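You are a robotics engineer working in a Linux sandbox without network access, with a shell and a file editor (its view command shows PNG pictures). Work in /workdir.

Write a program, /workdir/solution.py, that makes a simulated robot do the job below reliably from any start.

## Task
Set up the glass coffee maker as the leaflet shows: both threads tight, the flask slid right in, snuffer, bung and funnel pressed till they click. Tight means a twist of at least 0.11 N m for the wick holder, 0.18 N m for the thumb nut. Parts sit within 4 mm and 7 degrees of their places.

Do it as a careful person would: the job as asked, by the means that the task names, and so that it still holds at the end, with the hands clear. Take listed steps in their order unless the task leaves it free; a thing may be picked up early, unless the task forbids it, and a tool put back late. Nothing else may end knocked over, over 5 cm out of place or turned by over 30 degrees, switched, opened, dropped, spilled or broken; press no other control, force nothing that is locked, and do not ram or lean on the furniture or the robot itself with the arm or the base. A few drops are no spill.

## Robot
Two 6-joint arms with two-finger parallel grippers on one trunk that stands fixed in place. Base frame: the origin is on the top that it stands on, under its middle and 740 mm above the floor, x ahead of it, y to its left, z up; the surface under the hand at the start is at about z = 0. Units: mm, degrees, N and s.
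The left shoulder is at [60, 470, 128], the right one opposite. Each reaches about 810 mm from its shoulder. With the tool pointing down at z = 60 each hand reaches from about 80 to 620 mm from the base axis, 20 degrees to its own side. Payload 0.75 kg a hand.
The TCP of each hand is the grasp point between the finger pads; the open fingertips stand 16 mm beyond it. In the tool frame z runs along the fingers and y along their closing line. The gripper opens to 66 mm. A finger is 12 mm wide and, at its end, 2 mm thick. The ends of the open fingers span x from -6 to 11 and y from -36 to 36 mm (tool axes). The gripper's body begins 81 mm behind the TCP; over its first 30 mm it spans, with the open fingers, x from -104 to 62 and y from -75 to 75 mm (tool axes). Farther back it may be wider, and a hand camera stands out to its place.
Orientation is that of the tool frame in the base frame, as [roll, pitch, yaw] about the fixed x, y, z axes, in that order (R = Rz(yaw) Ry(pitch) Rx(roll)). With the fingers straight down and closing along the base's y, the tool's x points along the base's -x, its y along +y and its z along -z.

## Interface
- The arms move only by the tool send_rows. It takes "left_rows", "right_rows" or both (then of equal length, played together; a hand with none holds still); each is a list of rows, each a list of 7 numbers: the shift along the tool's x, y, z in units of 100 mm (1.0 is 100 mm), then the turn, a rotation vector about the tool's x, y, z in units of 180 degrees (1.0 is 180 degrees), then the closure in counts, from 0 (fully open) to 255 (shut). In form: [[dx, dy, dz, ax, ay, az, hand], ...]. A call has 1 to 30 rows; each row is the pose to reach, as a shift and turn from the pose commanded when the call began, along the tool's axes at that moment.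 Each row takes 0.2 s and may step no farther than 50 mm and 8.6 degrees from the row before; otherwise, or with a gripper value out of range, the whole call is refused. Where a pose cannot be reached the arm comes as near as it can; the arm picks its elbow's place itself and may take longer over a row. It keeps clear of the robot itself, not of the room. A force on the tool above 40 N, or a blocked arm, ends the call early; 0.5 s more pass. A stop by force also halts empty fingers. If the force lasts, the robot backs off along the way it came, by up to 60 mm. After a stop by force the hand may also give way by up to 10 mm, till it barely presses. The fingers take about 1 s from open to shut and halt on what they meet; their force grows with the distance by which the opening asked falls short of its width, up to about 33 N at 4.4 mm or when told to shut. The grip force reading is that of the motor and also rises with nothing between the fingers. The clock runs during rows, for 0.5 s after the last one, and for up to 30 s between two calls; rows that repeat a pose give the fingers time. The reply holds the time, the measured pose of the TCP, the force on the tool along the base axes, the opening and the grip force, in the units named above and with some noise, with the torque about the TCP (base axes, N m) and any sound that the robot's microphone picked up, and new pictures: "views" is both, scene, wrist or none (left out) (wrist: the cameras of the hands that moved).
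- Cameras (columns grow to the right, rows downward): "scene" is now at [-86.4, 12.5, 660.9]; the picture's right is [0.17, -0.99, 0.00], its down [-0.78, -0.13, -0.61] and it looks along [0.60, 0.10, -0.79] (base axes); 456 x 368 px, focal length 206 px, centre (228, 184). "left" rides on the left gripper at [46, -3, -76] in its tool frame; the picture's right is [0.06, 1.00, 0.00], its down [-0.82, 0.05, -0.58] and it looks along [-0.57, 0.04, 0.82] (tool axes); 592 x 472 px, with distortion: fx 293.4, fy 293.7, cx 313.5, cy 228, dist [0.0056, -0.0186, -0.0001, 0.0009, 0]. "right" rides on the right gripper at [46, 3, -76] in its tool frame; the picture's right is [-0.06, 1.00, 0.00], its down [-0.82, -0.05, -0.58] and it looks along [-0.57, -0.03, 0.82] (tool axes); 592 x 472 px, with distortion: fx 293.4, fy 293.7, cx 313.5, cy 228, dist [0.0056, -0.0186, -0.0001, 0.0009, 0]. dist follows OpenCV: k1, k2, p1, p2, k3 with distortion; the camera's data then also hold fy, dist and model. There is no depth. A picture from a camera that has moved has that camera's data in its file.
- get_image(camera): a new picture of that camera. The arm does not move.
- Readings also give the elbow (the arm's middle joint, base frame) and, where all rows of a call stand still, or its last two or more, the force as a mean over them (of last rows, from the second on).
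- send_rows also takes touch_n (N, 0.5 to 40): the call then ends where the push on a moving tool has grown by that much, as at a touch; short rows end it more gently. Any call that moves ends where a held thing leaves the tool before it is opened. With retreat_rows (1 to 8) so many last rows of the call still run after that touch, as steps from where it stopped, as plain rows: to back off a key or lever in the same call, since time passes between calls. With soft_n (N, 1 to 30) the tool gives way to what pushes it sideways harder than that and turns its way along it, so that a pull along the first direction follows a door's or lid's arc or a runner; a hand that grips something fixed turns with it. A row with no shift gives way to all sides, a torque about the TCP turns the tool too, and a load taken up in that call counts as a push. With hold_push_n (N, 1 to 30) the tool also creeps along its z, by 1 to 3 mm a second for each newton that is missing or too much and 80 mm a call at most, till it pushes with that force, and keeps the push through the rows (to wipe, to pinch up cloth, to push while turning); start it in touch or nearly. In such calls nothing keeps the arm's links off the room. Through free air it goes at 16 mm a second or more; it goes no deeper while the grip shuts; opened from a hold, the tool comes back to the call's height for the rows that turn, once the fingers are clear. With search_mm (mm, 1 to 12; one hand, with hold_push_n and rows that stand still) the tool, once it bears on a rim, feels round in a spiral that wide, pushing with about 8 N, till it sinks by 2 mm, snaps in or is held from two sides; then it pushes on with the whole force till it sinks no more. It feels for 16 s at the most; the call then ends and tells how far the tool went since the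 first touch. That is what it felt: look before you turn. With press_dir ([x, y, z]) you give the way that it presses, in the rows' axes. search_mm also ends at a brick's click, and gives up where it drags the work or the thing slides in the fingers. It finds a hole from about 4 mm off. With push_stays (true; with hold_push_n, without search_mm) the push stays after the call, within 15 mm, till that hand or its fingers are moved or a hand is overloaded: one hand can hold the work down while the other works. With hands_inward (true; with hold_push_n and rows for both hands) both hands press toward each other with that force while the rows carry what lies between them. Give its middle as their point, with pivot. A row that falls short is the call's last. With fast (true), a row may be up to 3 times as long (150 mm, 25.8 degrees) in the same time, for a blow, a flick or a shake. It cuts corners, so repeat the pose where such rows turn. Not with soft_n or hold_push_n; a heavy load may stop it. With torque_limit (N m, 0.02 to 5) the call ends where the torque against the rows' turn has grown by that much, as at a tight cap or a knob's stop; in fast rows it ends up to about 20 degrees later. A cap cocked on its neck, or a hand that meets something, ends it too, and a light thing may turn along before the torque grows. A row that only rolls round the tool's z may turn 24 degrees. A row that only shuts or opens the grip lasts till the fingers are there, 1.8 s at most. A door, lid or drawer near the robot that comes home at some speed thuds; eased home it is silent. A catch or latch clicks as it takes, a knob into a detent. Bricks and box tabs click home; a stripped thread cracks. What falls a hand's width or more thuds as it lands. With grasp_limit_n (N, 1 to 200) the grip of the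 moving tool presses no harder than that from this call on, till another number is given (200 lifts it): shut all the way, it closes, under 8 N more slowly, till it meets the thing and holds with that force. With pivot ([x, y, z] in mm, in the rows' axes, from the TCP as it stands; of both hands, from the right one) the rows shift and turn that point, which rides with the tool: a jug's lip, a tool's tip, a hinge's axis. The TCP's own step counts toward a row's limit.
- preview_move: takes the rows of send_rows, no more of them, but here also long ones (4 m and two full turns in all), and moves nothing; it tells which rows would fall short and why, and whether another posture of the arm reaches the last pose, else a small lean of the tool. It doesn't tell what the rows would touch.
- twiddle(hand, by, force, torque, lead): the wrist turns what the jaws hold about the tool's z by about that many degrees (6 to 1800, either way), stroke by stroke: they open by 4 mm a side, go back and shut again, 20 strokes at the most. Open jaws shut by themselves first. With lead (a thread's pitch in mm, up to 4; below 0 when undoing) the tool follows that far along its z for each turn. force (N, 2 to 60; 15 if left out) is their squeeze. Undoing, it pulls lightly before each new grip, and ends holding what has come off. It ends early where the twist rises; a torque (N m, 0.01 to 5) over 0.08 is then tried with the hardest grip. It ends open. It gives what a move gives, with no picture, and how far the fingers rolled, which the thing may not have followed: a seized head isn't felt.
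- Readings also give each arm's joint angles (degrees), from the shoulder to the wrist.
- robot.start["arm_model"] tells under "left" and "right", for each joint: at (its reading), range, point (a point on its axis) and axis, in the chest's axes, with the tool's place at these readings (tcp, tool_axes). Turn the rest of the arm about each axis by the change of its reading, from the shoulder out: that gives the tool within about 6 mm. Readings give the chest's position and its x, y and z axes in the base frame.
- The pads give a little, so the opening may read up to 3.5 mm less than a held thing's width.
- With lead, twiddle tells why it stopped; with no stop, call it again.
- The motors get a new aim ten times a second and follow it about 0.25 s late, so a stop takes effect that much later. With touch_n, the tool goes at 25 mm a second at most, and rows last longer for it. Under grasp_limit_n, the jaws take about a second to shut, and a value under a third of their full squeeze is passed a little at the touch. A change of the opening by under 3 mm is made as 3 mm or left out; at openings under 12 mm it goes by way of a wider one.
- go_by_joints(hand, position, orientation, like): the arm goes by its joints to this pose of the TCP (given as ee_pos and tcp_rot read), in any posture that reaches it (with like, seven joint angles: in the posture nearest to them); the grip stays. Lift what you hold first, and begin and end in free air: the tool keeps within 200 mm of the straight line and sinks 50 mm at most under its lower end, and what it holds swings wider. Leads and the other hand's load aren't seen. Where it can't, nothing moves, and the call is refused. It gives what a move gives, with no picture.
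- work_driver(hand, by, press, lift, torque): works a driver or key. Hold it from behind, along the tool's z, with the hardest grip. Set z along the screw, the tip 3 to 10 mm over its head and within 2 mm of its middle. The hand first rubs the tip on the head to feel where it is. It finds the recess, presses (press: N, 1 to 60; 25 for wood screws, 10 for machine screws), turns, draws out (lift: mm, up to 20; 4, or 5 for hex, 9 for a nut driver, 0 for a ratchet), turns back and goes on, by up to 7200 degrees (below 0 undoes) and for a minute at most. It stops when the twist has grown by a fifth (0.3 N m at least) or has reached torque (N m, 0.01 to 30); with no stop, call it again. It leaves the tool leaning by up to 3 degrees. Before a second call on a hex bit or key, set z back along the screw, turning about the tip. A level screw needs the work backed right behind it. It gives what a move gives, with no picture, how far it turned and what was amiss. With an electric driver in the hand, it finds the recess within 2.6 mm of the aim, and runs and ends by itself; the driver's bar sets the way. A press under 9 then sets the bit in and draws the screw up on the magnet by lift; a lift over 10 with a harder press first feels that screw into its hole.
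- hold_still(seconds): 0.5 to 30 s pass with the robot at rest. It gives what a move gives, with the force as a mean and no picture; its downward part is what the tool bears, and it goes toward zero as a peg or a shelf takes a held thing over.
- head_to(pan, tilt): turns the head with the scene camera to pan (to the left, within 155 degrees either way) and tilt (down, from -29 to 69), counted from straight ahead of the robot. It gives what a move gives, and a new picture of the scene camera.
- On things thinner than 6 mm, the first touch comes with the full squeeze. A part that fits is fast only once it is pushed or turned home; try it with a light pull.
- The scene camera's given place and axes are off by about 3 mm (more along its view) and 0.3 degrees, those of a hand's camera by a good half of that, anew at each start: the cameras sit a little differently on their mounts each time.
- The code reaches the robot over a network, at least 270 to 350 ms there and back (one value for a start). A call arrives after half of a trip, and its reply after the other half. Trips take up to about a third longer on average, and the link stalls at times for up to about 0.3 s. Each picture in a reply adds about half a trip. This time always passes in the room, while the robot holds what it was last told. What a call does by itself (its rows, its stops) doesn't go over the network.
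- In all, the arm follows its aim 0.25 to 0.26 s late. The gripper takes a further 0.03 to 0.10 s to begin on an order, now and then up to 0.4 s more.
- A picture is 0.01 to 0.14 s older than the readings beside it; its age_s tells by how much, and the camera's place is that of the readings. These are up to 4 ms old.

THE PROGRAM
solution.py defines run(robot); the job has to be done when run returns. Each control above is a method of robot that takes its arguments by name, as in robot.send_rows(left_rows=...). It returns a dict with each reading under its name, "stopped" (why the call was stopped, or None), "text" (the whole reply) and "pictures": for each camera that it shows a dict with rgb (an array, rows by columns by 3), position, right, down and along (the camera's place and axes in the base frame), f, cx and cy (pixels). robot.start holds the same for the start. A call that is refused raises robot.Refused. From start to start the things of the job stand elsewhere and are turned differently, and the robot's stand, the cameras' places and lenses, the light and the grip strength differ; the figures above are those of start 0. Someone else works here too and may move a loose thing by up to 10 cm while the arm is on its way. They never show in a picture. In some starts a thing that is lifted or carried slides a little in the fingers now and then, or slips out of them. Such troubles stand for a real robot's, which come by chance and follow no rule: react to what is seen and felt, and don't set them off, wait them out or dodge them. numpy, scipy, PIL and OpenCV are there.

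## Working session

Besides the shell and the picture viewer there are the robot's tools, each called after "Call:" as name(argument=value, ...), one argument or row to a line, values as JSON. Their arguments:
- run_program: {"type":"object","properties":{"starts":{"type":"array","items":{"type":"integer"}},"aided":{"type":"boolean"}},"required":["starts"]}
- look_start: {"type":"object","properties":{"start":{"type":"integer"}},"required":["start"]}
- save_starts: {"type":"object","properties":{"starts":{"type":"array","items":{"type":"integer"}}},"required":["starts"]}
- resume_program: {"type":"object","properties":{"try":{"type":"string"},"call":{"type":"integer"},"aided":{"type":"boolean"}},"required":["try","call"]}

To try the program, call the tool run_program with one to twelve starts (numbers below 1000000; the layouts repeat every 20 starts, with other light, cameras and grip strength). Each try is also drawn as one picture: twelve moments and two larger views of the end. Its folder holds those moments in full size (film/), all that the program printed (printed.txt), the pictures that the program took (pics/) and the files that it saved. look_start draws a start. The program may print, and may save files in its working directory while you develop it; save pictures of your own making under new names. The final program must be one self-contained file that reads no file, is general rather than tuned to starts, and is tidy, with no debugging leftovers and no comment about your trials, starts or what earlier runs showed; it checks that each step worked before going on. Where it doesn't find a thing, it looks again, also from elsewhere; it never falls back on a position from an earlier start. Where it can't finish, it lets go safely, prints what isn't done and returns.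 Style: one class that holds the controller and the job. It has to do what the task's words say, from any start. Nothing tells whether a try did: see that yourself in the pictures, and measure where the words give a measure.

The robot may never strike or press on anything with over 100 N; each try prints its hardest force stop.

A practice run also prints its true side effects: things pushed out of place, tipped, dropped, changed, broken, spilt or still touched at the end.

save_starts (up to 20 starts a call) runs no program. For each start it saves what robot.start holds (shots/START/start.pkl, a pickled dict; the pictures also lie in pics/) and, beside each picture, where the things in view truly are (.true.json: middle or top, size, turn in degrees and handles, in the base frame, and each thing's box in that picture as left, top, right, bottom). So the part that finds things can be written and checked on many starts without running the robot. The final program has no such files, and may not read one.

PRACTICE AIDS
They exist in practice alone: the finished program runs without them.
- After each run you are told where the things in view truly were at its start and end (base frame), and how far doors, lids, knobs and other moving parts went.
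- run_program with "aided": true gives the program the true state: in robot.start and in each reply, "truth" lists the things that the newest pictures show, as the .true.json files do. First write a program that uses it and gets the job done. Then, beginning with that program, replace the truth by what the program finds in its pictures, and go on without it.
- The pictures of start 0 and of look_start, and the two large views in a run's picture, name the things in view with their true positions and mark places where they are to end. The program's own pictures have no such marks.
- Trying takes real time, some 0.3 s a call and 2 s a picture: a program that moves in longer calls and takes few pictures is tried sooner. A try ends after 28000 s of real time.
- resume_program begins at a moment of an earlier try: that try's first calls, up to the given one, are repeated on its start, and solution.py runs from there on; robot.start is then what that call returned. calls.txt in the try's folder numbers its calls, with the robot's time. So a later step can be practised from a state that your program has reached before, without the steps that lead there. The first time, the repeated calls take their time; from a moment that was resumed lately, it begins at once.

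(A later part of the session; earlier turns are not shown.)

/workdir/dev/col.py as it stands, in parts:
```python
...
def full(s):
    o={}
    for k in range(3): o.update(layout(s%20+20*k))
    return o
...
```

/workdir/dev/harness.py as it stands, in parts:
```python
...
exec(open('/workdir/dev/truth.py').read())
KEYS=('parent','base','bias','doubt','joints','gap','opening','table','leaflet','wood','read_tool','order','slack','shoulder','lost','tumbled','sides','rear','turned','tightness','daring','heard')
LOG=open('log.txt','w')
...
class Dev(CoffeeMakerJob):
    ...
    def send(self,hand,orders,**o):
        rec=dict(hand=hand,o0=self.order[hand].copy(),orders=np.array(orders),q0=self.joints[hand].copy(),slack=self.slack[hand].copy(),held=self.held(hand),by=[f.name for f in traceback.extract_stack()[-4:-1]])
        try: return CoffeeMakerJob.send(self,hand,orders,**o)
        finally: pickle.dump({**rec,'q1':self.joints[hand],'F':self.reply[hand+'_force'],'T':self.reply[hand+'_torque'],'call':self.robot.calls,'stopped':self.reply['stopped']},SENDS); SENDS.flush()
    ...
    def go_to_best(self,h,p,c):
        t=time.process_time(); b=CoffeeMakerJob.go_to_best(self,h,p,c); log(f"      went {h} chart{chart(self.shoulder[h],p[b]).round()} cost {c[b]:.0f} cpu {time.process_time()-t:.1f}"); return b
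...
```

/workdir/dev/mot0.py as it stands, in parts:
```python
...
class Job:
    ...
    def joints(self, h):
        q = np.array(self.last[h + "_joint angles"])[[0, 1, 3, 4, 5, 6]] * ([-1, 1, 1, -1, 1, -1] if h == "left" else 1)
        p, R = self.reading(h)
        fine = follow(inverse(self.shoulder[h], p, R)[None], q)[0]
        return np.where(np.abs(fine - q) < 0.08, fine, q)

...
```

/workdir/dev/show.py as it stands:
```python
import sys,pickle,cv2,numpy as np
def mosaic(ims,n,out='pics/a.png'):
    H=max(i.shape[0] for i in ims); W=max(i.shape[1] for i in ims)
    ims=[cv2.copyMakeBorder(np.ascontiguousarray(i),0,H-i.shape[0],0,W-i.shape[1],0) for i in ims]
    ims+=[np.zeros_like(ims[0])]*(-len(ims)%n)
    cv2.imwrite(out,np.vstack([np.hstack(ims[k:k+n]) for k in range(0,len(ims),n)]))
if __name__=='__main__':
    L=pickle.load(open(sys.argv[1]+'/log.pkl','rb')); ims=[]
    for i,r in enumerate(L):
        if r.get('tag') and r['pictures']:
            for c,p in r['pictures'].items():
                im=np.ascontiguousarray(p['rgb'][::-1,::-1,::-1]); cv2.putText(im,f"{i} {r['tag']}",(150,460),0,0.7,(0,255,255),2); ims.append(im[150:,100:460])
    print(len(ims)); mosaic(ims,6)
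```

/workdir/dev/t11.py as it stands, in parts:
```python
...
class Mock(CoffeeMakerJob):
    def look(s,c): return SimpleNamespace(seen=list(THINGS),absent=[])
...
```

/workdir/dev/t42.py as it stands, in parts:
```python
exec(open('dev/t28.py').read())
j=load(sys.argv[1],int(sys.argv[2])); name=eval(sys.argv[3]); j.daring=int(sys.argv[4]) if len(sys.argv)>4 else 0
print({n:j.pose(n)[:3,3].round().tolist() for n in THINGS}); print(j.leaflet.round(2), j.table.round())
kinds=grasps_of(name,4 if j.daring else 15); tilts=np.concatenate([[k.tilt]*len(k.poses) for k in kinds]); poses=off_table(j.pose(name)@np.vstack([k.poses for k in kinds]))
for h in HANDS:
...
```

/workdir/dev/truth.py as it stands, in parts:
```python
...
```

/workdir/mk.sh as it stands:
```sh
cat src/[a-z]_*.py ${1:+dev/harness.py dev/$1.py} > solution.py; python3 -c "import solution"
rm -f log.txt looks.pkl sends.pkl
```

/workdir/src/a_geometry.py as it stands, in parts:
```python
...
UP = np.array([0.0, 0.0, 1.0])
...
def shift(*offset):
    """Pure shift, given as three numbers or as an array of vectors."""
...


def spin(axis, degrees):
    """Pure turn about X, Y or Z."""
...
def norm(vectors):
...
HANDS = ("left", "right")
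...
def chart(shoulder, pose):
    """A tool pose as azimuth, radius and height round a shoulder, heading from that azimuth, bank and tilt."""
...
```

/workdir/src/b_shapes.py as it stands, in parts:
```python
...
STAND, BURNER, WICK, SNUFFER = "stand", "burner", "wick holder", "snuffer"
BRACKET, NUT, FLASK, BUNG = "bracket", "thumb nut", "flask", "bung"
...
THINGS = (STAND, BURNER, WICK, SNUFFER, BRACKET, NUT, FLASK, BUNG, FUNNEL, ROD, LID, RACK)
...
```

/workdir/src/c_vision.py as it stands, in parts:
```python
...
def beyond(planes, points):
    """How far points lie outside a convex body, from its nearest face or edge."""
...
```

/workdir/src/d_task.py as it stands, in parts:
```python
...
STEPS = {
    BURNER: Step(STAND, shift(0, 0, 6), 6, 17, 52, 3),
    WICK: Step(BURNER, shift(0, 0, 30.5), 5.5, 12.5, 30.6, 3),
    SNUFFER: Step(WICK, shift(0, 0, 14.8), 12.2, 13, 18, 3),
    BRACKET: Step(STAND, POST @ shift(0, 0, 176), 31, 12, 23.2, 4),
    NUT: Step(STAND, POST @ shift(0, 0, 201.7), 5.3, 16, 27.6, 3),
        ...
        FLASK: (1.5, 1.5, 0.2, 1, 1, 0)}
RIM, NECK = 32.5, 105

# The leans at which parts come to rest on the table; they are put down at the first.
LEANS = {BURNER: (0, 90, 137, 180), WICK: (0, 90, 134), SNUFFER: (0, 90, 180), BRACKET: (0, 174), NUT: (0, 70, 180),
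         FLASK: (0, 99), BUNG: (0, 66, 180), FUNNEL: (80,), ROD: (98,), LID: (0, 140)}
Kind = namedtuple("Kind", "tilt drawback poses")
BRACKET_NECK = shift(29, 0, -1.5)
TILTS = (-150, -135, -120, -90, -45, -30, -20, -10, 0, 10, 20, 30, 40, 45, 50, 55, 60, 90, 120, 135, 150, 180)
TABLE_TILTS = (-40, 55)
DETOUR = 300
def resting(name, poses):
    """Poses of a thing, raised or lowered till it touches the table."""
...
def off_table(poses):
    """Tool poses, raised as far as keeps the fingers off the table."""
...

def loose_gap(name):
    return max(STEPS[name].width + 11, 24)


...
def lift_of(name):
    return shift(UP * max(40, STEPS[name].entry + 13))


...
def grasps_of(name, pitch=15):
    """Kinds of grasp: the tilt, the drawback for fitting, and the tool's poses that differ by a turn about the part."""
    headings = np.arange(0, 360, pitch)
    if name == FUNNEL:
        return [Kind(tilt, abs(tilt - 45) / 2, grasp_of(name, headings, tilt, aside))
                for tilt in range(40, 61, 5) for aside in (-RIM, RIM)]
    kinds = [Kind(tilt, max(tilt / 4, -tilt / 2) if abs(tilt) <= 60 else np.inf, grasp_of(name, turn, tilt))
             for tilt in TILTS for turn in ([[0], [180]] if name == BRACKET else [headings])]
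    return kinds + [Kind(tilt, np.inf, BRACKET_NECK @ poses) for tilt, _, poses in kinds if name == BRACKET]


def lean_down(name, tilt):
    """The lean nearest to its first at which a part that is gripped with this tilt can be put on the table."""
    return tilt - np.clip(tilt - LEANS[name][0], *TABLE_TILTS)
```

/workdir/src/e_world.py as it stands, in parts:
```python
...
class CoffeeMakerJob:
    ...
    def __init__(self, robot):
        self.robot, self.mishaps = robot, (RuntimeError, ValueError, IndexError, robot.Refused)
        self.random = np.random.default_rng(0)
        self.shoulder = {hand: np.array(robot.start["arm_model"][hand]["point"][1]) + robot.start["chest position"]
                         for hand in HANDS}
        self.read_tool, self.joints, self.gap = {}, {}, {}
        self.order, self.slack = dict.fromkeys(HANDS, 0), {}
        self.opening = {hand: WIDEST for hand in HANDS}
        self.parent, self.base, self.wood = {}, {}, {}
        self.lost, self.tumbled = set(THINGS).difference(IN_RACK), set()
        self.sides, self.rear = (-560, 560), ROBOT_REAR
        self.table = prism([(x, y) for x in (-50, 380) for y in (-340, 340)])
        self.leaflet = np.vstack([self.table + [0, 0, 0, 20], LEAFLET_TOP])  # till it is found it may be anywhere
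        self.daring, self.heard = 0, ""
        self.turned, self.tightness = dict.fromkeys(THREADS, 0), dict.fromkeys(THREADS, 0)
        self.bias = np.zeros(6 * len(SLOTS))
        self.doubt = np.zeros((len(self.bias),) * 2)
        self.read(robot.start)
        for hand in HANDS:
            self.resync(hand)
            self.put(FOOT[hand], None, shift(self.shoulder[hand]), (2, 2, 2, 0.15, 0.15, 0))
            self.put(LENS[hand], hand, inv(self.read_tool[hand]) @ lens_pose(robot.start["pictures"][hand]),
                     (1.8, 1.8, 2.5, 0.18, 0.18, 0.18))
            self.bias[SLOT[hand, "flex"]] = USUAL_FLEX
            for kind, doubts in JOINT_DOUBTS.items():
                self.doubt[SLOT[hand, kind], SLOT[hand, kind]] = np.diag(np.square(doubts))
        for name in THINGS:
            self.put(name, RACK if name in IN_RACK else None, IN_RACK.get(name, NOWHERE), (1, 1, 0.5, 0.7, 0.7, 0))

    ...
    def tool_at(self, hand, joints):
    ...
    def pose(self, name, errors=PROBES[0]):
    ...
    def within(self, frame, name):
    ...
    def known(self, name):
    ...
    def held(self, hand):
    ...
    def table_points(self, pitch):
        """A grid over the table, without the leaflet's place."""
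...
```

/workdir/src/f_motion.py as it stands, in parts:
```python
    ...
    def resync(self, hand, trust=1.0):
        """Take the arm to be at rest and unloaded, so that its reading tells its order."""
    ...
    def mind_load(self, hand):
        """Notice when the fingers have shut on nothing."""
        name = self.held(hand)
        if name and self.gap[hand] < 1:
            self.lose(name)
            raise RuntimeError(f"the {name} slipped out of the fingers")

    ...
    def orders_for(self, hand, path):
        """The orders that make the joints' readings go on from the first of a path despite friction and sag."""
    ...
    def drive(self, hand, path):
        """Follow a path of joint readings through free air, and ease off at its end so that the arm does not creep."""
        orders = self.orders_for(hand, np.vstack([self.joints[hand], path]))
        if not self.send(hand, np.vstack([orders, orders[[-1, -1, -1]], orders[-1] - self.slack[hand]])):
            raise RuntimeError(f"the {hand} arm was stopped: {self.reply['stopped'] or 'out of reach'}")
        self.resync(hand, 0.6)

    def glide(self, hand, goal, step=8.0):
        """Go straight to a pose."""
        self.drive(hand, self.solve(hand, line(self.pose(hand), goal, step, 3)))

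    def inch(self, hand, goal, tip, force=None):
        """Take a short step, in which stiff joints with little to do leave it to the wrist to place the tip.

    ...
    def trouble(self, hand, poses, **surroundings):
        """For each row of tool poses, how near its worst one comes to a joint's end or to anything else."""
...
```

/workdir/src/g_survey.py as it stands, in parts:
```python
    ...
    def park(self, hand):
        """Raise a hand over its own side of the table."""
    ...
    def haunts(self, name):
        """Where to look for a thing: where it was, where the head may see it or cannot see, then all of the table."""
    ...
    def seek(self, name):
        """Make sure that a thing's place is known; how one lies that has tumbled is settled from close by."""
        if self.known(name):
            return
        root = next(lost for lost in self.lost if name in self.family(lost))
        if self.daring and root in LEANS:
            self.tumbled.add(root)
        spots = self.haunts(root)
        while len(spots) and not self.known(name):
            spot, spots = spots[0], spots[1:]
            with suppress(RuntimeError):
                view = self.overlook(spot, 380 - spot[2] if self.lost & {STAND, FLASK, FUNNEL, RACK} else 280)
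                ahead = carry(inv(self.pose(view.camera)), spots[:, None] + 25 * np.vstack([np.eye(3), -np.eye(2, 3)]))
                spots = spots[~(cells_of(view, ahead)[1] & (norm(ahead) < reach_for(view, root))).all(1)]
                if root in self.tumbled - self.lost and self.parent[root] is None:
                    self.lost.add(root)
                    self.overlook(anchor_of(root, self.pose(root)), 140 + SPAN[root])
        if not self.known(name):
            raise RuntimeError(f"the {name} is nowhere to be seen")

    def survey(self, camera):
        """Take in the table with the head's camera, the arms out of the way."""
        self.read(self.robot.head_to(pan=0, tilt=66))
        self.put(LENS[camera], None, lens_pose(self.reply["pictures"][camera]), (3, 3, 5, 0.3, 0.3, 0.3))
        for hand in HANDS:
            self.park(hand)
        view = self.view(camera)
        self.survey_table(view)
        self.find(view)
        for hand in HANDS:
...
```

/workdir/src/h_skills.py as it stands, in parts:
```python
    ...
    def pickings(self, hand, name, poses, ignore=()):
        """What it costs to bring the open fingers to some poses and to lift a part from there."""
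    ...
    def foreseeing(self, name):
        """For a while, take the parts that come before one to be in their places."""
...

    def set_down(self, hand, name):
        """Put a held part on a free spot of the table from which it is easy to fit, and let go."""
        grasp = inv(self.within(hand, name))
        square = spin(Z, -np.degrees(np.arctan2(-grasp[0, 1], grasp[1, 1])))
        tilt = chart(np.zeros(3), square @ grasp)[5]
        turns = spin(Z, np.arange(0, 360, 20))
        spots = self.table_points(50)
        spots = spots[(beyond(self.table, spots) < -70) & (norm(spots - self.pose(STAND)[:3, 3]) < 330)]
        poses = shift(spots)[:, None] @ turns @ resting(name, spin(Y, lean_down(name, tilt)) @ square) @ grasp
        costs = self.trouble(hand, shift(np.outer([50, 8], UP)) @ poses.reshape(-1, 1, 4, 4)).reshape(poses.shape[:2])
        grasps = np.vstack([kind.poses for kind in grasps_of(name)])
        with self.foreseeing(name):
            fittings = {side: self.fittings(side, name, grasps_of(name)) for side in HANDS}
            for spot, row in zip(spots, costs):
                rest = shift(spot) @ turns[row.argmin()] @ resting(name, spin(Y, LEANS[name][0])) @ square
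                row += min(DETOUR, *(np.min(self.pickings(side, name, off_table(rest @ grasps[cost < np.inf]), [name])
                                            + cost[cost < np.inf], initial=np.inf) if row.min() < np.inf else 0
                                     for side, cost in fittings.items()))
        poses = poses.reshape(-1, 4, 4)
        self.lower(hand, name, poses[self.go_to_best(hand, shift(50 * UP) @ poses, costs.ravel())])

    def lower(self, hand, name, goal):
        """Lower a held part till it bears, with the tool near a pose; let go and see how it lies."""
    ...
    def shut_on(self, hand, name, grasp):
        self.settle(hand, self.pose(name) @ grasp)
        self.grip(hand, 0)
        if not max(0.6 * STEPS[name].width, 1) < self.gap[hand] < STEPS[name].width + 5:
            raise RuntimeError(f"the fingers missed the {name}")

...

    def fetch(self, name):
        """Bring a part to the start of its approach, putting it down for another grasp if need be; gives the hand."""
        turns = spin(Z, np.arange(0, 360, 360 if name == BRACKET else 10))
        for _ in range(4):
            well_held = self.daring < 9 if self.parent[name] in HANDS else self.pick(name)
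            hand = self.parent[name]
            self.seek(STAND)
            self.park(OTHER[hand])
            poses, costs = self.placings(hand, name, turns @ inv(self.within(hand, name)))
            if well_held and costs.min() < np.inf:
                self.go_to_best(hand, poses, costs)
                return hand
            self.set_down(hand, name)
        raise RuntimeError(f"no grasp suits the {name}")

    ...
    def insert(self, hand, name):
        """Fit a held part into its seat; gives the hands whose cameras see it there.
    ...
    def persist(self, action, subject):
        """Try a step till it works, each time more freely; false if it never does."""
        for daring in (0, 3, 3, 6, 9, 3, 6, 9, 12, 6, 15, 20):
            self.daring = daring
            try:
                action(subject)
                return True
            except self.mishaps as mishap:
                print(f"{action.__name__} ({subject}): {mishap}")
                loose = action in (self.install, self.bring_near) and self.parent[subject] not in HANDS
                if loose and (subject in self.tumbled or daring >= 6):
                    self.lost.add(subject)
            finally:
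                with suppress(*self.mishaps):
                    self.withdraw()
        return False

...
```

```bash
cd /workdir; python3 - <<'E'
import sys; sys.path.insert(0,'dev'); from ed import sub
# load
sub('f_motion','''        """Notice when the fingers have shut on nothing."""
        name = self.held(hand)
        if name and self.gap[hand] < 1:''','''        """Notice when a part has left the fingers."""
        name = self.held(hand)
        if name and (self.gap[hand] < least_gap(name) or "left the tool" in self.reply["text"]):''')
sub('h_skills','''        if not max(0.6 * STEPS[name].width, 1) < self.gap[hand] < STEPS[name].width + 5:''','''        if not least_gap(name) < self.gap[hand] < STEPS[name].width + 5:''')
sub('d_task','''def loose_gap(name):''','''def least_gap(name):
    return max(0.6 * STEPS[name].width, 1)


def loose_gap(name):''')
# bumps
sub('f_motion','''        orders = self.orders_for(hand, np.vstack([self.joints[hand], path]))
        if not self.send(hand, np.vstack([orders, orders[[-1, -1, -1]], orders[-1] - self.slack[hand]])):
            raise RuntimeError(f"the {hand} arm was stopped: {self.reply['stopped'] or 'out of reach'}")
        self.resync(hand, 0.6)
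''','''        orders = self.orders_for(hand, np.vstack([self.joints[hand], path]))
        if not self.send(hand, np.vstack([orders, orders[[-1, -1, -1]], orders[-1] - self.slack[hand]])):
            self.bumped = bool(self.reply["stopped"])
            raise RuntimeError(f"the {hand} arm was stopped: {self.reply['stopped'] or 'out of reach'}")
        if norm((self.tool_at(hand, path[-1]) - self.pose(hand))[:3, 3]) > 14:
            self.bumped = True
            self.send(hand, orders[::-1][:14].repeat(2, 0))
            self.resync(hand)
            raise RuntimeError(f"the {hand} arm met something on its way and has backed off")
        self.resync(hand, 0.6)
''')
sub('e_world','''        self.daring, self.heard = 0, ""
''','''        self.daring, self.heard, self.bumped = 0, "", False
        self.vain_searches = dict.fromkeys(THINGS, 0)
''')
sub('g_survey','''        spots = self.haunts(root)
''','''        spots = self.haunts(root) if self.vain_searches[root] < 3 else []
''')
sub('g_survey','''        if not self.known(name):
            raise RuntimeError(f"the {name} is nowhere to be seen")
''','''        if not self.known(name):
            self.vain_searches[root] += 1
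            raise RuntimeError(f"the {name} is nowhere to be seen")

    def take_stock(self):
        """After a bump, see what is no longer where it was, and find it."""
        self.bumped = False
        for hand in HANDS:
            self.park(hand)
        for name in self.look("scene").absent:
            self.seek(name)
''')
sub('h_skills','''            try:
                action(subject)
                return True''','''            try:
                if self.bumped:
                    self.take_stock()
                action(subject)
                return True''')
# lying flask
sub('d_task','''    return tilt - np.clip(tilt - LEANS[name][0], *TABLE_TILTS)''','''    lean = tilt - np.clip(tilt - LEANS[name][0], *TABLE_TILTS)
    return np.where((name == FLASK) & (np.abs(lean) > 12), np.sign(lean) * LEANS[FLASK][1], lean)  # lest it topple''')
sub('d_task','''BRACKET_NECK = shift(29, 0, -1.5)
''','''NECK_GRASPS = {BRACKET: (shift(29, 0, -1.5), 0, 180), FLASK: (shift(0, 0, -30), 90, 120)}  # with the range of tilts
''')
sub('d_task','''    return kinds + [Kind(tilt, np.inf, BRACKET_NECK @ poses) for tilt, _, poses in kinds if name == BRACKET]''',
'''    if name in NECK_GRASPS:
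        neck, least, most = NECK_GRASPS[name]
        kinds += [Kind(tilt, np.inf, neck @ poses) for tilt, _, poses in kinds if least <= abs(tilt) <= most]
    return kinds''')
sub('h_skills','''        tilt = chart(np.zeros(3), square @ grasp)[5]
        turns = spin(Z, np.arange(0, 360, 20))
        spots = self.table_points(50)
        spots = spots[(beyond(self.table, spots) < -70) & (norm(spots - self.pose(STAND)[:3, 3]) < 330)]
        poses = shift(spots)[:, None] @ turns @ resting(name, spin(Y, lean_down(name, tilt)) @ square) @ grasp
        costs = self.trouble(hand, shift(np.outer([50, 8], UP)) @ poses.reshape(-1, 1, 4, 4)).reshape(poses.shape[:2])
        grasps = np.vstack([kind.poses for kind in grasps_of(name)])
        with self.foreseeing(name):
            fittings = {side: self.fittings(side, name, grasps_of(name)) for side in HANDS}
            for spot, row in zip(spots, costs):
                rest = shift(spot) @ turns[row.argmin()] @ resting(name, spin(Y, LEANS[name][0])) @ square
                row += min(DETOUR, *(np.min(self.pickings(side, name, off_table(rest @ grasps[cost < np.inf]), [name])
                                            + cost[cost < np.inf], initial=np.inf) if row.min() < np.inf else 0
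                                     for side, cost in fittings.items()))
        poses = poses.reshape(-1, 4, 4)
        self.lower(hand, name, poses[self.go_to_best(hand, shift(50 * UP) @ poses, costs.ravel())])
''','''        lean = lean_down(name, chart(np.zeros(3), square @ grasp)[5])
        down = resting(name, spin(Y, lean) @ square) @ grasp
        rest = resting(name, spin(Y, lean if abs(lean) in LEANS[name] else LEANS[name][0]) @ square)
        spots = self.table_points(50)
        spots = spots[(beyond(self.table, spots) < -70) & (norm(spots - self.pose(STAND)[:3, 3]) < 330)]
        places = shift(spots)[:, None] @ spin(Z, np.arange(0, 360, 20))
        costs = self.trouble(hand, shift(np.outer([50, 8], UP)) @ places.reshape(-1, 1, 4, 4) @ down)
        costs = costs.reshape(places.shape[:2])
        chosen = np.arange(len(spots)), (costs + self.random.uniform(0, 8, costs.shape)).argmin(1)
        places, costs = places[chosen], costs[chosen]
        costs[costs < np.inf] += self.prospects(name, places[costs < np.inf] @ rest)
        self.lower(hand, name, places[self.go_to_best(hand, shift(50 * UP) @ places @ down, costs)] @ down)
''')
sub('h_skills','''    def set_down(self, hand, name):''','''    def prospects(self, name, rests):
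        """For some poses of a part on the table, what it will cost to pick it from there and fit it."""
        kinds, costs = grasps_of(name), np.full(len(rests), float(DETOUR))
        with self.foreseeing(name):
            for hand in HANDS:
                onward = self.fittings(hand, name, kinds)
                grasps, onward = np.vstack([kind.poses for kind in kinds])[onward < np.inf], onward[onward < np.inf]
                costs = np.minimum(costs, [np.min(self.pickings(hand, name, off_table(rest @ grasps), [name]) + onward,
                                                  initial=np.inf) for rest in rests])
        return costs

    def set_down(self, hand, name):''')
# low carry
sub('d_task','''    return shift(UP * max(40, STEPS[name].entry + 13))''','''    return shift(UP * (FLASK_LIFT if name == FLASK else max(40, STEPS[name].entry + 13)))''')
sub('d_task','''RIM, NECK = 32.5, 105
''','''RIM, NECK, FLASK_LIFT = 32.5, 105, 24
''')
sub('h_skills','''            if well_held and costs.min() < np.inf:
                self.go_to_best(hand, poses, costs)
                return hand
''','''            if well_held and costs.min() < np.inf:
                self.bring_up(hand, name, poses, costs)
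                return hand
''')
sub('h_skills','''    def fetch(self, name):''','''    def bring_up(self, hand, name, poses, costs):
        """Carry a part to the cheapest of some tool poses; the glass flask stays low over the table till it is there."""
        if name == FLASK and self.pose(name)[2, 3] < 2.5 * FLASK_LIFT and self.daring < 6:
            lows = shift(UP * (FLASK_LIFT - (poses[0] @ self.within(hand, name))[2, 3])) @ poses
            low_costs = costs + self.trouble(hand, np.stack([lows, (lows + poses) / 2], 1))
            if low_costs.min() < costs.min() + 60:
                self.glide(hand, poses[self.go_to_best(hand, lows, low_costs)])
                return
        self.go_to_best(hand, poses, costs)

    def fetch(self, name):''')
E
sed -i "s/'daring','heard')/'daring','heard','bumped','vain_searches')/" dev/harness.py; sh mk.sh m1; cat dev/t11.py; cat dev/m3.py; python3 dev/t42.py 056_start111 477 FLASK 3 | grep -v "pick inf" | tail -8
```

```text
exec(open('dev/tsurvey.py').read()); exec(open('dev/fake.py').read())
import os,re
class Mock(CoffeeMakerJob):
    def look(s,c): return SimpleNamespace(seen=list(THINGS),absent=[])
    def press(s,*a,**k): s.heard="snap"
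    def allow_slip(s,*a): pass
    def doubt_at_nose(s,n):
        h=s.parent[n]; return .1*unit((s.pose(n)-s.pose(LENS[h]))[:3,3]*[1,1,0]+1e-3)
    def shut_on(s,h,n,g):
        s.robot.width[h]=STEPS[n].width; CoffeeMakerJob.shut_on(s,h,n,g); s.robot.width[h]=0 if s.mode=='screw' else s.robot.width[h]
    def grip(s,h,o):
        if o: s.robot.width[h]=0
        CoffeeMakerJob.grip(s,h,o)
    def twist(s,h): return max(0,s.turned[s.cur]-THREADS[s.cur].run)*0.013 if s.opening[h]==0 else 0
    def go_to_best(s,h,p,c):
        b=CoffeeMakerJob.go_to_best(s,h,p,c); f=sys._getframe(1).f_code.co_name
        if f!='park':
            ch=chart(s.shoulder[h],p[b]); e=''
            if f=='peer': r=s.pose(LENS[h])[:3,3]-sys._getframe(1).f_locals['point']; e=f" d{norm(r):.0f} el{np.degrees(np.arcsin(r[2]/norm(r))):.0f}"
            s.out.append(f"{f[:4]} {h[0]} t{ch[5]:.0f} c{c[b]:.0f}{e}")
        return b
    def lose(s,n):
        CoffeeMakerJob.lose(s,n); P=s.pose(n); l=min(LEANS[n],key=lambda l:abs(l-lean_of(P))); d=P[:3,2]
        s.out.append(f'DOWN {P[:2,3].round()} lean {lean_of(P):.0f}')
        s.base[n]=resting(n,shift(P[:3,3])@(spin(Z,heading_of(P)) if l==0 else spin(Z,np.degrees(np.arctan2(d[1],d[0])))@spin(Y,l))); s.lost.discard(n)
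    def persist(s,a,n):
        def b(n):
            try: a(n)
            except RuntimeError as e:
                import traceback; raise RuntimeError(str(e)+' in '+'/'.join(f.name for f in traceback.extract_tb(e.__traceback__)[2:]))
        b.__name__=a.__name__
        if not CoffeeMakerJob.persist(s,b,n): raise RuntimeError('gave up '+n)
    def widest_stroke(s,n):
        h,g=CoffeeMakerJob.widest_stroke(s,n); s.out.append(f'span{5*len(g)-5}'); return h,g
Kin.hold_still=lambda s,**a:dict(s.r); Kin.Refused=KeyError
def setup(k):
    r=Kin(k); j=Mock(r); j.out=[]
    j.put(LENS['scene'],None,lens_pose(r.start['pictures']['scene']),np.ones(6)); j.survey_table(j.view('scene',r.start['pictures']['scene']))
    j.sides={17:(-660,560),0:(-575,660),4:(-575,660),10:(-575,660)}.get(k%20,(-600,600))
    for h in HANDS: j.bias[SLOT[h,'flex']]=0
    for n,T in layout(k).items():
        if n in THINGS and n not in IN_RACK: j.put(n,None,T,np.ones(6))
    j.lost=set(); return r,j
if __name__=='__main__':
  for k in map(int,sys.argv[1:]):
    r,j=setup(k); t0=time.time(); print('== layout',k)
    try:
        for n in STEPS:
            j.cur=n; j.out=[]; c0=r.r['clock']; t1=time.time(); j.mode='put'; j.persist(j.install,n)
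            if n in THREADS: j.mode='screw'; j.persist(j.screw,n)
            (os.environ.get('V') or any(int(c)>55 for c in re.findall(r' c(\d+)',' '.join(j.out))) or any(int(c)<60 for c in re.findall(r'span(\d+)',' '.join(j.out))) or not any(o.startswith('peer') for o in j.out)) and print(f"  {n[:7]:8}{r.r['clock']-c0:4.0f}s {time.time()-t1:3.0f}cpu",' | '.join(j.out),flush=True)
    except RuntimeError as e: print('FAIL',e,j.out)
    print('total',round(r.r['clock']),r.calls,round(time.time()-t0))

class Dropper(Dev):
    """opens the fingers once per part while it is carried low, to test the recovery"""
    def send(self,hand,orders,**o):
        name=self.held(hand)
        if name in self.todrop and len(orders)>6:
            tools=self.tool_at(hand,orders+SAG*own_weight(orders))
            low=carry(tools@self.within(hand,name),HULLS[name])[...,2].min(1)-(18 if name in IN_RACK else 0)
            travel='follow' in [f.name for f in traceback.extract_stack()[-4:]]
            ok=np.flatnonzero((low>25)&(low<(45 if name in (FLASK,FUNNEL) else 75))); ok=ok[(ok<25)&(ok>0)]
            if len(ok) and (travel or name in IN_RACK or self.dice.random()<0.15):
                k=self.dice.choice(ok); self.todrop.remove(name); P=self.robot; raw=P.robot; wide=round(255*(1-min(self.gap[hand]+10,66)/66))
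                class Once:
                    def send_rows(s,**a):
                        rows=[list(r) for r in a[hand+'_rows'][:k+5]]
                        for r in rows[k-1:]: r[6]=wide
                        raw.send_rows(**{hand+'_rows':rows}); P.calls+=1
                        r=dict(raw.send_rows(**{hand+'_rows':[[0,0,0,0,0,0,255]]})); r['stopped']='test drop'; P.robot=raw
                        log(f'!!! TEST DROP {name} from {low[k]:.0f}'); return r
                P.robot=Once()
        return Dev.send(self,hand,orders,**o)
    def screw(self,name):
        if SCREW: Dev.screw(self,name)
SCREW=False
def run(robot):
    j=make(robot); j.__class__=Dropper
    j.dice=np.random.default_rng(int(abs(sum(robot.start['left_ee_pos']))*10))
    j.todrop=set() if robot.start['clock']>1 else {n for n in STEPS if j.dice.random()<{FLASK:0,FUNNEL:.4,SNUFFER:1,BURNER:.2,LID:.6,BUNG:.6}.get(n,.4)}
    print('drops',[n[:4] for n in STEPS if n in j.todrop])
    try: j.work()
    except SystemExit: pass
    except RuntimeError as e: print(e)
    except Exception: print(traceback.format_exc(limit=-2))
    print(f'end t{j.robot.clock:.0f} wall {time.time()-T0:.0f} cpu {time.process_time():.0f}')
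 [  0.     0.     1.   280.  ]] [[  0.   1.   0. 625.]
 [ -1.   0.   0. 400.]
 [  0.  -1.   0. 620.]
 [  1.  -0.   0. 430.]]
left here [-74. 352.  48. -61.  -0.   5.] cl 25.3 ball 67 jr 46.3
  tilt -90 pick 21.0 4 fit inf [-87. 399. -88. 118.  -8.   9.] cl 17.9 ball 19 jr 41.2
right here [ 10. 331. 281.  -0.   0.  20.] cl 128.3 ball 19 jr 17.9
  tilt -90 pick 29.0 4 fit inf [ 88. 541. -88. -56.  -0.   9.] cl -27.0 ball 25 jr 18.1
```

```bash
cd /workdir; cp solution.py /tmp/sol_m1.py; head -5 dev/tsurvey.py; (nice python3 dev/t11.py 0 1 4 7 10 17 > t11out 2>&1 &); sleep 8; ./rs 056_start111 477 m1
```

```text
import sys,pickle,time,json,glob; sys.path.insert(0,'dev')
src=''.join(open(f'src/{f}.py').read() for f in sorted(f[4:-3] for f in glob.glob('src/[a-y]_*.py')))
exec(src); exec(open('dev/truth.py').read())
from show import mosaic
class Fake:
bash: t11out: Is a directory
```

Call:
resume_program(
  try="056_start111",
  call=477,
  aided=true,
)

```text
start 111: the program ran to its end; ended at 1721 s after 304 calls; force stops 1, the hardest at 41 N; side effects: none; picture: runs/058_start111/film.png
truly, at the start (base frame, mm): coffee maker stand middle [150.0, -14.0, 104.0], turned 68.0 degrees; spirit burner middle [344.0, -192.0, 18.0], turned 89.0 degrees; flask bracket middle [228.0, -227.0, 10.0], turned 90.0 degrees; coffee flask middle [237.0, 208.0, 63.0], turned 114.0 degrees; filter rod middle [21.0, 271.0, 75.0], turned 122.0 degrees; funnel lid middle [177.0, 331.0, 17.0], turned 96.0 degrees; wick holder middle [347.0, -103.0, 14.0], turned 100.0 degrees; snuffer cap middle [366.0, -291.0, 9.0], turned 75.0 degrees; thumb nut middle [363.0, -340.0, 12.0], turned 57.0 degrees; rubber bung middle [331.0, 33.0, 12.0], turned 104.0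 degrees; glass funnel middle [64.0, 203.0, 127.0], turned 122.0 degrees
truly, at the end (base frame, mm): coffee maker stand middle [149.0, -15.0, 104.0], turned 67.0 degrees; spirit burner middle [155.0, 0.0, 24.0], turned -12.0 degrees; flask bracket middle [145.0, -25.0, 186.0], turned 67.0 degrees; coffee flask middle [155.0, -2.0, 139.0], turned 145.0 degrees; filter rod middle [155.0, -3.0, 249.0], turned -124.0 degrees; funnel lid middle [156.0, -3.0, 328.0], turned -176.0 degrees; thumb nut middle [127.0, -68.0, 207.0], turned 20.0 degrees; rubber bung middle [155.0, -2.0, 201.0], turned 81.0 degrees; glass funnel middle [155.0, -2.0, 209.0], turned -142.0 degrees
flas@477 bung@567 funn@613 filt@684 lid@742 The coffee maker is set up.
end t1721 wall 838 cpu 117
```

```bash
cd /workdir; W=170 ./lg 058_start111 477 568 "lost|stand|brack|wick|snuf|burner|funnel|filter|lid|bung|thumb" | grep -v "inch\|stops so far" | cut -c1-140; sh mk.sh m1; timeout 550 python3 dev/t11.py 0 7 17 2>&1 | tail -30
```

```text
478 t1102 fetch/pick/go_over l n30 p[110.3 58.1 171.6] F[ 0.5 -0.3 0.2] T[-0.01 0.03 -0.08] g65.8 
479 t1106 fetch/pick/go_over l n15 p[ 75.6 59.1 110.1] F[-0.2 -3.1 0.1] T[ 0.01 -0.04 0. ] g65.8 
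 went left chart[-88. 402. -19. 120. -0. 9.] cost 455 cpu 0.2
480 LOOK 0 left fetch/pick/confirm
 flask ok n400 fit0.56 ev31 chi13 d204 mv[-1.2 0.1 2.1 -0.2 1.7 0. ] err[ 1.2 0.1 -0. ] tilt 99.7/99
481 t1111 fetch/pick/glide l n11 p[74.9 63. 59.6] F[ 0.1 -0.7 -0.9] T[ 0.09 0.03 -0.03] g65.8 
482 LOOK 1 left fetch/pick/confirm
 flask ok n400 fit0.52 ev30 chi5 d173 mv[ 0.1 0.3 0.9 0. -0.6 0.1] err[1.2 0.2 0.2] tilt 99.5/99
489 t1122 fetch/pick/shut_on/grip l n1 p[76.8 61.2 37.7] F[ 0. -1.1 5.1] T[ 0.08 -0.06 0.02] g36.9 
490 t1124 fetch/pick/glide l n8 p[76.9 62. 61.4] F[-0.5 1.9 -1.9] T[-0.06 -0.01 -0.03] g36.7 
491 LOOK 2 left fetch/pick/check_load
 flask ok n339 fit0.53 ev17 chi0 d163 mv[ 1. -0.3 0.5 -0. -0.7 -0. ] err[0.4 0.4 0.7] tilt 99.0/99
492 t1138 install/fetch/set_down l n30 p[234.1 115.2 101. ] F[-1.1 0.6 -0.4] T[ 0.04 -0.05 0.03] g36.7 
493 t1142 install/fetch/set_down l n17 p[234.6 126.4 84.8] F[ 0.2 0.3 -2.4] T[-0.01 -0.1 -0.04] g36.7 
 went left chart[-63. 381. -40. -98. 0. 10.] cost 44 cpu 1.7
494 t1144 set_down/lower/glide l n9 p[234.5 127. 46.5] F[ 0.1 0.5 -1.4] T[ 0. 0.01 -0.03] g36.7 
503 t1156 fetch/set_down/lower/press l n4 p[234.7 124.6 35.5] F[-0.7 1.4 -1.6] T[-0.03 -0.08 0.02] g36.7 
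504 t1157 fetch/set_down/lower/grip l n1 p[234.9 124.4 35.6] F[-0.2 0. -0.3] T[0. 0.04 0.01] g65.8 
505 t1161 set_down/lower/glide l n13 p[242.1 127.2 106.9] F[-0.4 1.8 -0.4] T[-0.04 -0.04 0. ] g65.8 
506 LOOK 3 left fetch/set_down/lower
507 t1177 seek/haunts/park l n30 p[388.8 408.5 408.9] F[-3.4 0.8 -4.5] T[ 0.01 -0.04 -0.1 ] g65.8 
508 t1179 seek/haunts/park l n3 p[388. 409.2 409. ] F[-1.8 0.7 -3.5] T[-0.06 -0.05 0.02] g65.8 
 went left chart[-10. 330. 280. 0. 0. 20.] cost 0 cpu 0.1
509 LOOK 4 scene pick/seek/haunts
510 t1188 seek/overlook/peer l n19 p[256.8 144. 270.7] F[-0.5 -1. -0.1] T[ 0.03 -0.03 0.03] g65.8 
 went left chart[-58. 377. 148. 88. 0. -35.] cost 3 cpu 0.0
511 LOOK 5 left seek/overlook/peer
 flask ok n400 fit0.60 ev27 chi0 d346 mv[-0.2 -0.1 -0. -0. -0.3 -0. ] err[-0.1 0.9 1.5] tilt 99.4/99
512 t1199 seek/overlook/peer l n11 p[234.9 119.9 165.1] F[-0.5 -0.8 0.2] T[-0.02 -0.09 0. ] g65.8 
 went left chart[-63. 389. 45. 78. 0. -35.] cost 2 cpu 0.0
513 LOOK 6 left seek/overlook/peer
 flask ok n400 fit0.58 ev26 chi0 d238 mv[-0.9 -0.2 -0.1 -0.1 0.1 -0. ] err[0.1 0.9 1.3] tilt 99.1/99
514 t1209 fetch/pick/go_over l n11 p[288. 148.8 83.2] F[-2. 1.8 -0.5] T[-0.07 -0.06 0.01] g65.8 
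 went left chart[-54. 395. -35. 74. 0. -44.] cost 53 cpu 0.0
515 LOOK 7 left fetch/pick/confirm
 flask ok n336 fit0.59 ev21 chi1 d219 mv[ 0.5 0.8 0.3 0. -0.1 0.1] err[0. 1. 1.2] tilt 99.0/99
516 t1214 fetch/pick/glide l n10 p[275.3 141.5 43.4] F[ 2.2 -2.1 0.1] T[0.06 0.03 0. ] g65.8 
517 LOOK 8 left fetch/pick/confirm
 flask ok n384 fit0.56 ev24 chi1 d183 mv[-1.1 -0.5 0.1 -0.1 0.2 -0.1] err[0.2 0.9 0.9] tilt 99.1/99
524 t1224 fetch/pick/shut_on/grip l n1 p[264.4 140.1 23.8] F[-1. 1.4 3.8] T[ 0.03 -0.09 0.03] g50.7 
525 t1226 fetch/pick/glide l n8 p[265. 139.5 47.5] F[ 1.4 -1.1 -2.1] T[ 0.05 -0.01 -0.01] g50.7 
526 LOOK 9 left fetch/pick/check_load
 flask ok n324 fit0.58 ev24 chi0 d164 mv[-1.4 -0.3 -0.1 -0.2 0.6 -0. ] err[-0.3 0.5 1.5] tilt 99.7/99
527 t1235 install/fetch/bring_up l n30 p[196. 86. 184.3] F[-1.6 -0.5 0.5] T[ 0.02 -0.03 0.08] g50.7 
528 t1238 install/fetch/bring_up l n9 p[186.6 80.4 195.8] F[ 1.5 -2.3 -1.5] T[ 0.05 -0.02 -0.04] g50.7 
 went left chart[-71. 409. 78. -41. -0. 56.] cost 24 cpu 0.1
529 LOOK 10 left <module>/install/check_load
 flask ok n332 fit0.61 ev29 chi0 d164 mv[ 0.1 0. -0. -0. -0.2 -0. ] err[1.2 0.9 1.1] tilt 0.6/1
530 t1240 insert/line_up/watch/grip r n1 p[ 382.1 -414.7 406.8] F[2.6 0.4 1.3] T[0.05 0.08 0.06] g65.5 
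531 t1248 line_up/watch/peer r n30 p[230.3 -52.5 229.6] F[-4.5 -4.5 -1.1] T[-0.06 -0.05 -0.09] g65.5 
532 t1249 line_up/watch/peer r n2 p[229.8 -53. 230.1] F[-0.4 -1.3 -1.3] T[-0.03 0.02 0.03] g65.5 
 went right chart[ 68. 455. 103. 82. 0. 55.] cost 12 cpu 0.0
533 LOOK 11 right line_up/watch/peer
 flask ok n191 fit0.48 ev16 chi5 d263 mv[-0.5 -1.9 -1.1 -0. -0.5 0. ] err[ 1.3 1.6 -0.1] tilt 0.8/1
 misfit flask [85.43 -0.01 1.35] lean 0.7 doubt 0.44
534 t1254 insert/line_up/glide l n7 p[177.4 59.7 198.9] F[-0.3 0.1 -2.7] T[-0.01 0.01 0.07] g50.7 
538 LOOK 12 left install/insert/line_up
 flask ok n334 fit0.61 ev31 chi1 d164 mv[-0.4 0.3 0.1 0. 0.2 0. ] err[ 1.7 1.3 -0.2] tilt 0.4/1
539 LOOK 13 right install/insert/line_up
 flask ok n237 fit0.57 ev17 chi2 d247 mv[ 1.3 0.9 0.3 0.2 -0.4 0. ] err[ 1.5 0.9 -0.2] tilt 0.5/1
 misfit flask [-0.87 0.2 -0.64] lean 0.3 doubt 0.34
 misfit flask [54.13 0.2 3.36] lean 0.3 doubt 0.34
559 t1287 install/insert/press l n4 p[153.1 0.9 197.2] F[ 0.2 0.5 -0.5] T[-0.05 -0.01 0.01] g50.7 
560 LOOK 14 left <module>/install/insert
 flask ok n334 fit0.61 ev27 chi0 d164 mv[-1.1 -0.3 0.1 -0.1 0.4 -0. ] err[1.3 0.9 0.1] tilt 0.3/0
561 LOOK 15 right <module>/install/insert
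 flask ok n219 fit0.51 ev14 chi5 d236 mv[ 1.4 1.5 -0.2 0.7 -0.2 0. ] err[ 1.8 -0.2 0.2] tilt 0.6/1
 misfit flask [ 0.07 -0.3 0.32] lean 0.3 doubt 0.29
562 t1293 install/grip l n1 p[154.5 -0.5 198.6] F[ 1.2 -1.8 -0.1] T[0.01 0.01 0.02] g62.7 
563 t1296 install/glide l n8 p[161. 10.7 229.6] F[ 0.4 -2.9 0.8] T[ 0.05 0.01 -0.04] g62.7 
564 LOOK 16 left <module>/install
 flask ok n319 fit0.72 ev32 chi0 d197 mv[-0.8 -0.7 0.2 -0.4 0.2 -0. ] err[ 1.2 -0.2 0.2] tilt 0.2/0
565 LOOK 17 right <module>/install
 flask ok n331 fit0.61 ev23 chi1 d237 mv[ 0.7 0.4 -0.5 0.3 -0.2 -0. ] err[ 1.7 -0.8 0. ] tilt 0.4/0
 misfit flask [-0.2 -0.36 0.14] lean 0.1 doubt 0.29
566 t1306 install/park r n30 p[ 382.4 -414. 406. ] F[-2.7 -0.7 -4.2] T[ 0.02 -0.04 0.03] g65.5 
567 t1308 install/park r n2 p[ 382.1 -414.5 406. ] F[-0.9 -0.8 -1.5] T[ 0.03 -0.06 0.05] g65.5 
 went right chart[ 10. 330. 280. 0. 0. 20.] cost 0 cpu 0.1
=== push_in flask call 567 t1308 wall 494 cpu 55
 misfit flask [-0.21 -0.35 0.11] lean 0.1 doubt 0.28
=== install bung call 567 t1308 wall 494 cpu 55
 misfit bung [-102.43 145.03 -190.79] lean 0.4 doubt 5.93
568 t1310 fetch/pick/go_over/grip l n1 p[160.3 11.7 228.7] F[-0.6 0.6 -0.7] T[-0.05 -0.04 0.03] g65.5 
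  wick ho 1104s  12cpu go_o l t10 c27 | brin l t10 c9 | peer r t55 c13 d187 el16 | span30 | scre l t-0 c0 | span30 | scre r t-0 c0 | span30 | scre l t0 c0 | span40 | scre l t-5 c0 | span30 | scre r t-0 c0
install (snuffer): the snuffer is not home in 
install (snuffer): the snuffer is not home in 
install (snuffer): the snuffer is not home in 
install (snuffer): the snuffer is not home in 
install (snuffer): the snuffer is not home in 
install (snuffer): the snuffer is not home in 
install (snuffer): the snuffer is not home in 
install (snuffer): the snuffer is not home in 
install (snuffer): the snuffer is not home in 
install (snuffer): the snuffer is not home in 
install (snuffer): the snuffer is not home in 
install (snuffer): the snuffer is not home in 
FAIL gave up snuffer ['go_o r t-10 c34', 'brin r t-10 c16', 'peer l t65 c12 d150 el5', 'go_o l t-10 c31', 'brin l t-10 c19', 'peer r t55 c18 d187 el16', 'go_o l t10 c31', 'brin l t10 c18', 'peer r t55 c13 d187 el16', 'go_o r t-0 c47', 'brin r t-0 c21', 'peer l t75 c19 d150 el-4', 'go_o l t-20 c44', 'brin l t-20 c14', 'peer r t65 c16 d187 el6', 'go_o l t20 c32', 'brin l t20 c17', 'peer r t55 c13 d187 el16', 'go_o r t-10 c44', 'brin r t-10 c18', 'peer l t55 c15 d187 el16', 'go_o r t0 c45', 'brin r t-0 c21', 'peer l t55 c13 d188 el16', 'go_o r t0 c45', 'brin r t0 c20', 'peer l t65 c19 d150 el6', 'go_o l t-20 c44', 'brin l t-20 c14', 'peer r t55 c13 d187 el16', 'go_o r t-0 c46', 'brin r t0 c21', 'peer l t55 c12 d187 el16', 'go_o r t-10 c47', 'brin r t-10 c19', 'peer l t35 c28 d240 el36']
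total 1918 1084 53
== layout 17
screw (wick holder): the wick holder does not get tight in 
screw (wick holder): the wick holder does not get tight in 
screw (wick holder): the wick holder does not get tight in 
screw (wick holder): the wick holder does not get tight in 
screw (wick holder): the wick holder does not get tight in 
screw (wick holder): the wick holder does not get tight in 
screw (wick holder): the wick holder does not get tight in 
screw (wick holder): the wick holder does not get tight in 
screw (wick holder): the wick holder does not get tight in 
screw (wick holder): the wick holder does not get tight in 
screw (wick holder): the wick holder does not get tight in 
screw (wick holder): the wick holder does not get tight in 
FAIL gave up wick holder ['go_o l t10 c27', 'brin l t10 c9', 'peer r t45 c16 d187 el26', 'span140', 'scre l t-10 c0', 'span140', 'scre l t-10 c0', 'span140', 'scre l t-10 c0', 'span160', 'scre l t-15 c0', 'span30', 'scre l t-0 c0', 'span160', 'scre l t-15 c0', 'span140', 'scre l t-10 c0', 'span55', 'scre l t-5 c0', 'span140', 'scre l t-10 c0', 'span140', 'scre l t-10 c0', 'span140', 'scre l t-10 c0', 'span40', 'scre r t20 c0']
total 2656 1742 19
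```

```bash
cd /workdir; awk 'length>120{print FILENAME":"FNR": "length": "$0}' src/*.py; sed -n 112,126p src/b_shapes.py; python3 -m pyflakes solution.py 2>/dev/null | head; grep -n "#" src/*.py | grep -v "# ---"
```

```text
src/d_task.py:6: 125: # gripped, and the light push under which it goes in. Threaded parts are given where they rest on the start of their threads.
src/e_world.py:407: 121:         """Of the ways in which a tumbled part may lie, those count more that explain more edges or are like its last."""
src/e_world.py:439: 122:         names = [name for name in THINGS if name in self.lost - (self.tumbled if view.camera == LENS["scene"] else set())]
src/e_world.py:451: 127:             finds = [(other, self.judge(view, self.shape_of(other), at, 1)[0] if norm((at - pose)[:2, 3]) < 250 else score, at)
src/f_motion.py:31: 121:             self.read(self.robot.send_rows(**{hand + "_rows": [[*step, closure] for step in steps.tolist()]}, **options))
src/h_skills.py:61: 125:         costs[steep] = self.trouble(hand, backed(poses[steep, None], [0, 25, 70]), riders=fingers, ignore=ignore, partner=[])
src/h_skills.py:69: 121:             np.full(len(poses), drawback + (drawback < np.inf and self.placings(hand, name, poses, partner=[])[1].min()))
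src/h_skills.py:175: 121:         """Carry a part to the cheapest of some tool poses; the glass flask stays low over the table till it is there."""
src/h_skills.py:361: 128:         doubts = np.add(PLAY.get(name, 0), (0.4, 0.4, 0.3, 0.5, 1.5, 1) if name == BRACKET else (0.4, 0.4, 0.3, 0.5, 0.5, FREE))
        if body.heights:
            facing = ((viewpoint[:2] - body.outline) * sides[:, ::-1]) @ [1, -1] > 0
            rows = [(*at, z, -out[1], out[0], 0) for at, out in zip(rim, outward) for z in body.heights]
            rows += [(*at, z, 0, 0, 1) for at in body.outline[sharp | (facing != np.roll(facing, 1))]
                     for z in np.arange(body.heights[0] + step / 2, body.heights[1], step)]
        else:
            rows = [(r * c, r * s, z, -s, c, 0) for r, z in body.outline[sharp] if r > 1
                    for c, s in arc(0, 0, 1, 0, 360, int(6.3 * r / step) + 5)[1:]]
            bearing, distance = np.arctan2(viewpoint[1], viewpoint[0]), norm(viewpoint[:2])
            for (r, z), (nr, nz) in zip(rim, outward):
                reach = r * nr - nz * (viewpoint[2] - z)
                if r > 0.5 and abs(reach) < abs(nr) * distance:
                    rows += [(r * np.cos(angle), r * np.sin(angle), z, -nz * np.cos(angle), -nz * np.sin(angle), nr)
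                             for angle in bearing + np.arccos(reach / nr / distance) * np.array([-1, 1])]
        rows = np.array(rows).reshape(-1, 6)
src/c_vision.py:5:# Colours as logarithms of green, red over green and green over blue, less those of the table's wood.
src/d_task.py:5:# What a part goes on, its pose there, how far above that it begins to enter, the height and width at which it is
src/d_task.py:6:# gripped, and the light push under which it goes in. Threaded parts are given where they rest on the start of their threads.
src/d_task.py:22:# Degrees till a thread seats, mm a turn, the twist to reach, the push while turning and how much higher to grip for it.
src/d_task.py:27:# How far things may give way, along and about their own axes, when something is fitted onto them.
src/d_task.py:32:# The leans at which parts come to rest on the table; they are put down at the first.
src/d_task.py:36:NECK_GRASPS = {BRACKET: (shift(29, 0, -1.5), 0, 180), FLASK: (shift(0, 0, -30), 90, 120)}  # with the range of tilts
src/d_task.py:117:    return np.where((name == FLASK) & (np.abs(lean) > 12), np.sign(lean) * LEANS[FLASK][1], lean)  # lest it topple
src/e_world.py:53:        self.leaflet = np.vstack([self.table + [0, 0, 0, 20], LEAFLET_TOP])  # till it is found it may be anywhere
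src/e_world.py:287:            if len(absent) < max(len(seen), 1):  # else the first may have been moved and misled the rest
src/h_skills.py:50:        if name == FUNNEL:  # pressed from the side of the fork's mouth, it does not drive the flask out
src/h_skills.py:160:        return fit and not (name == SNUFFER and tipped(rest))  # which of its ends is open shows only when it stands
src/h_skills.py:275:        aim = moved(self.pose(FLASK), nose(FLASK)) - (start @ PAD)[:3, 3]  # so that the flask does not tip in the fork
src/h_skills.py:282:                break  # one that had popped out beneath it has clicked anew as well
src/h_skills.py:340:            self.attach(name, BRACKET)  # it hangs in the fork already, from where it is pushed in
src/h_skills.py:347:        if name == ROD:  # it drops the last bit and the funnel's throat centres it
src/h_skills.py:458:        if name == NUT:  # the post stands at the stand's edge, where a push on the nut would not keep the stand still
src/h_skills.py:486:        if name == NUT:  # it has drawn the bracket level
```

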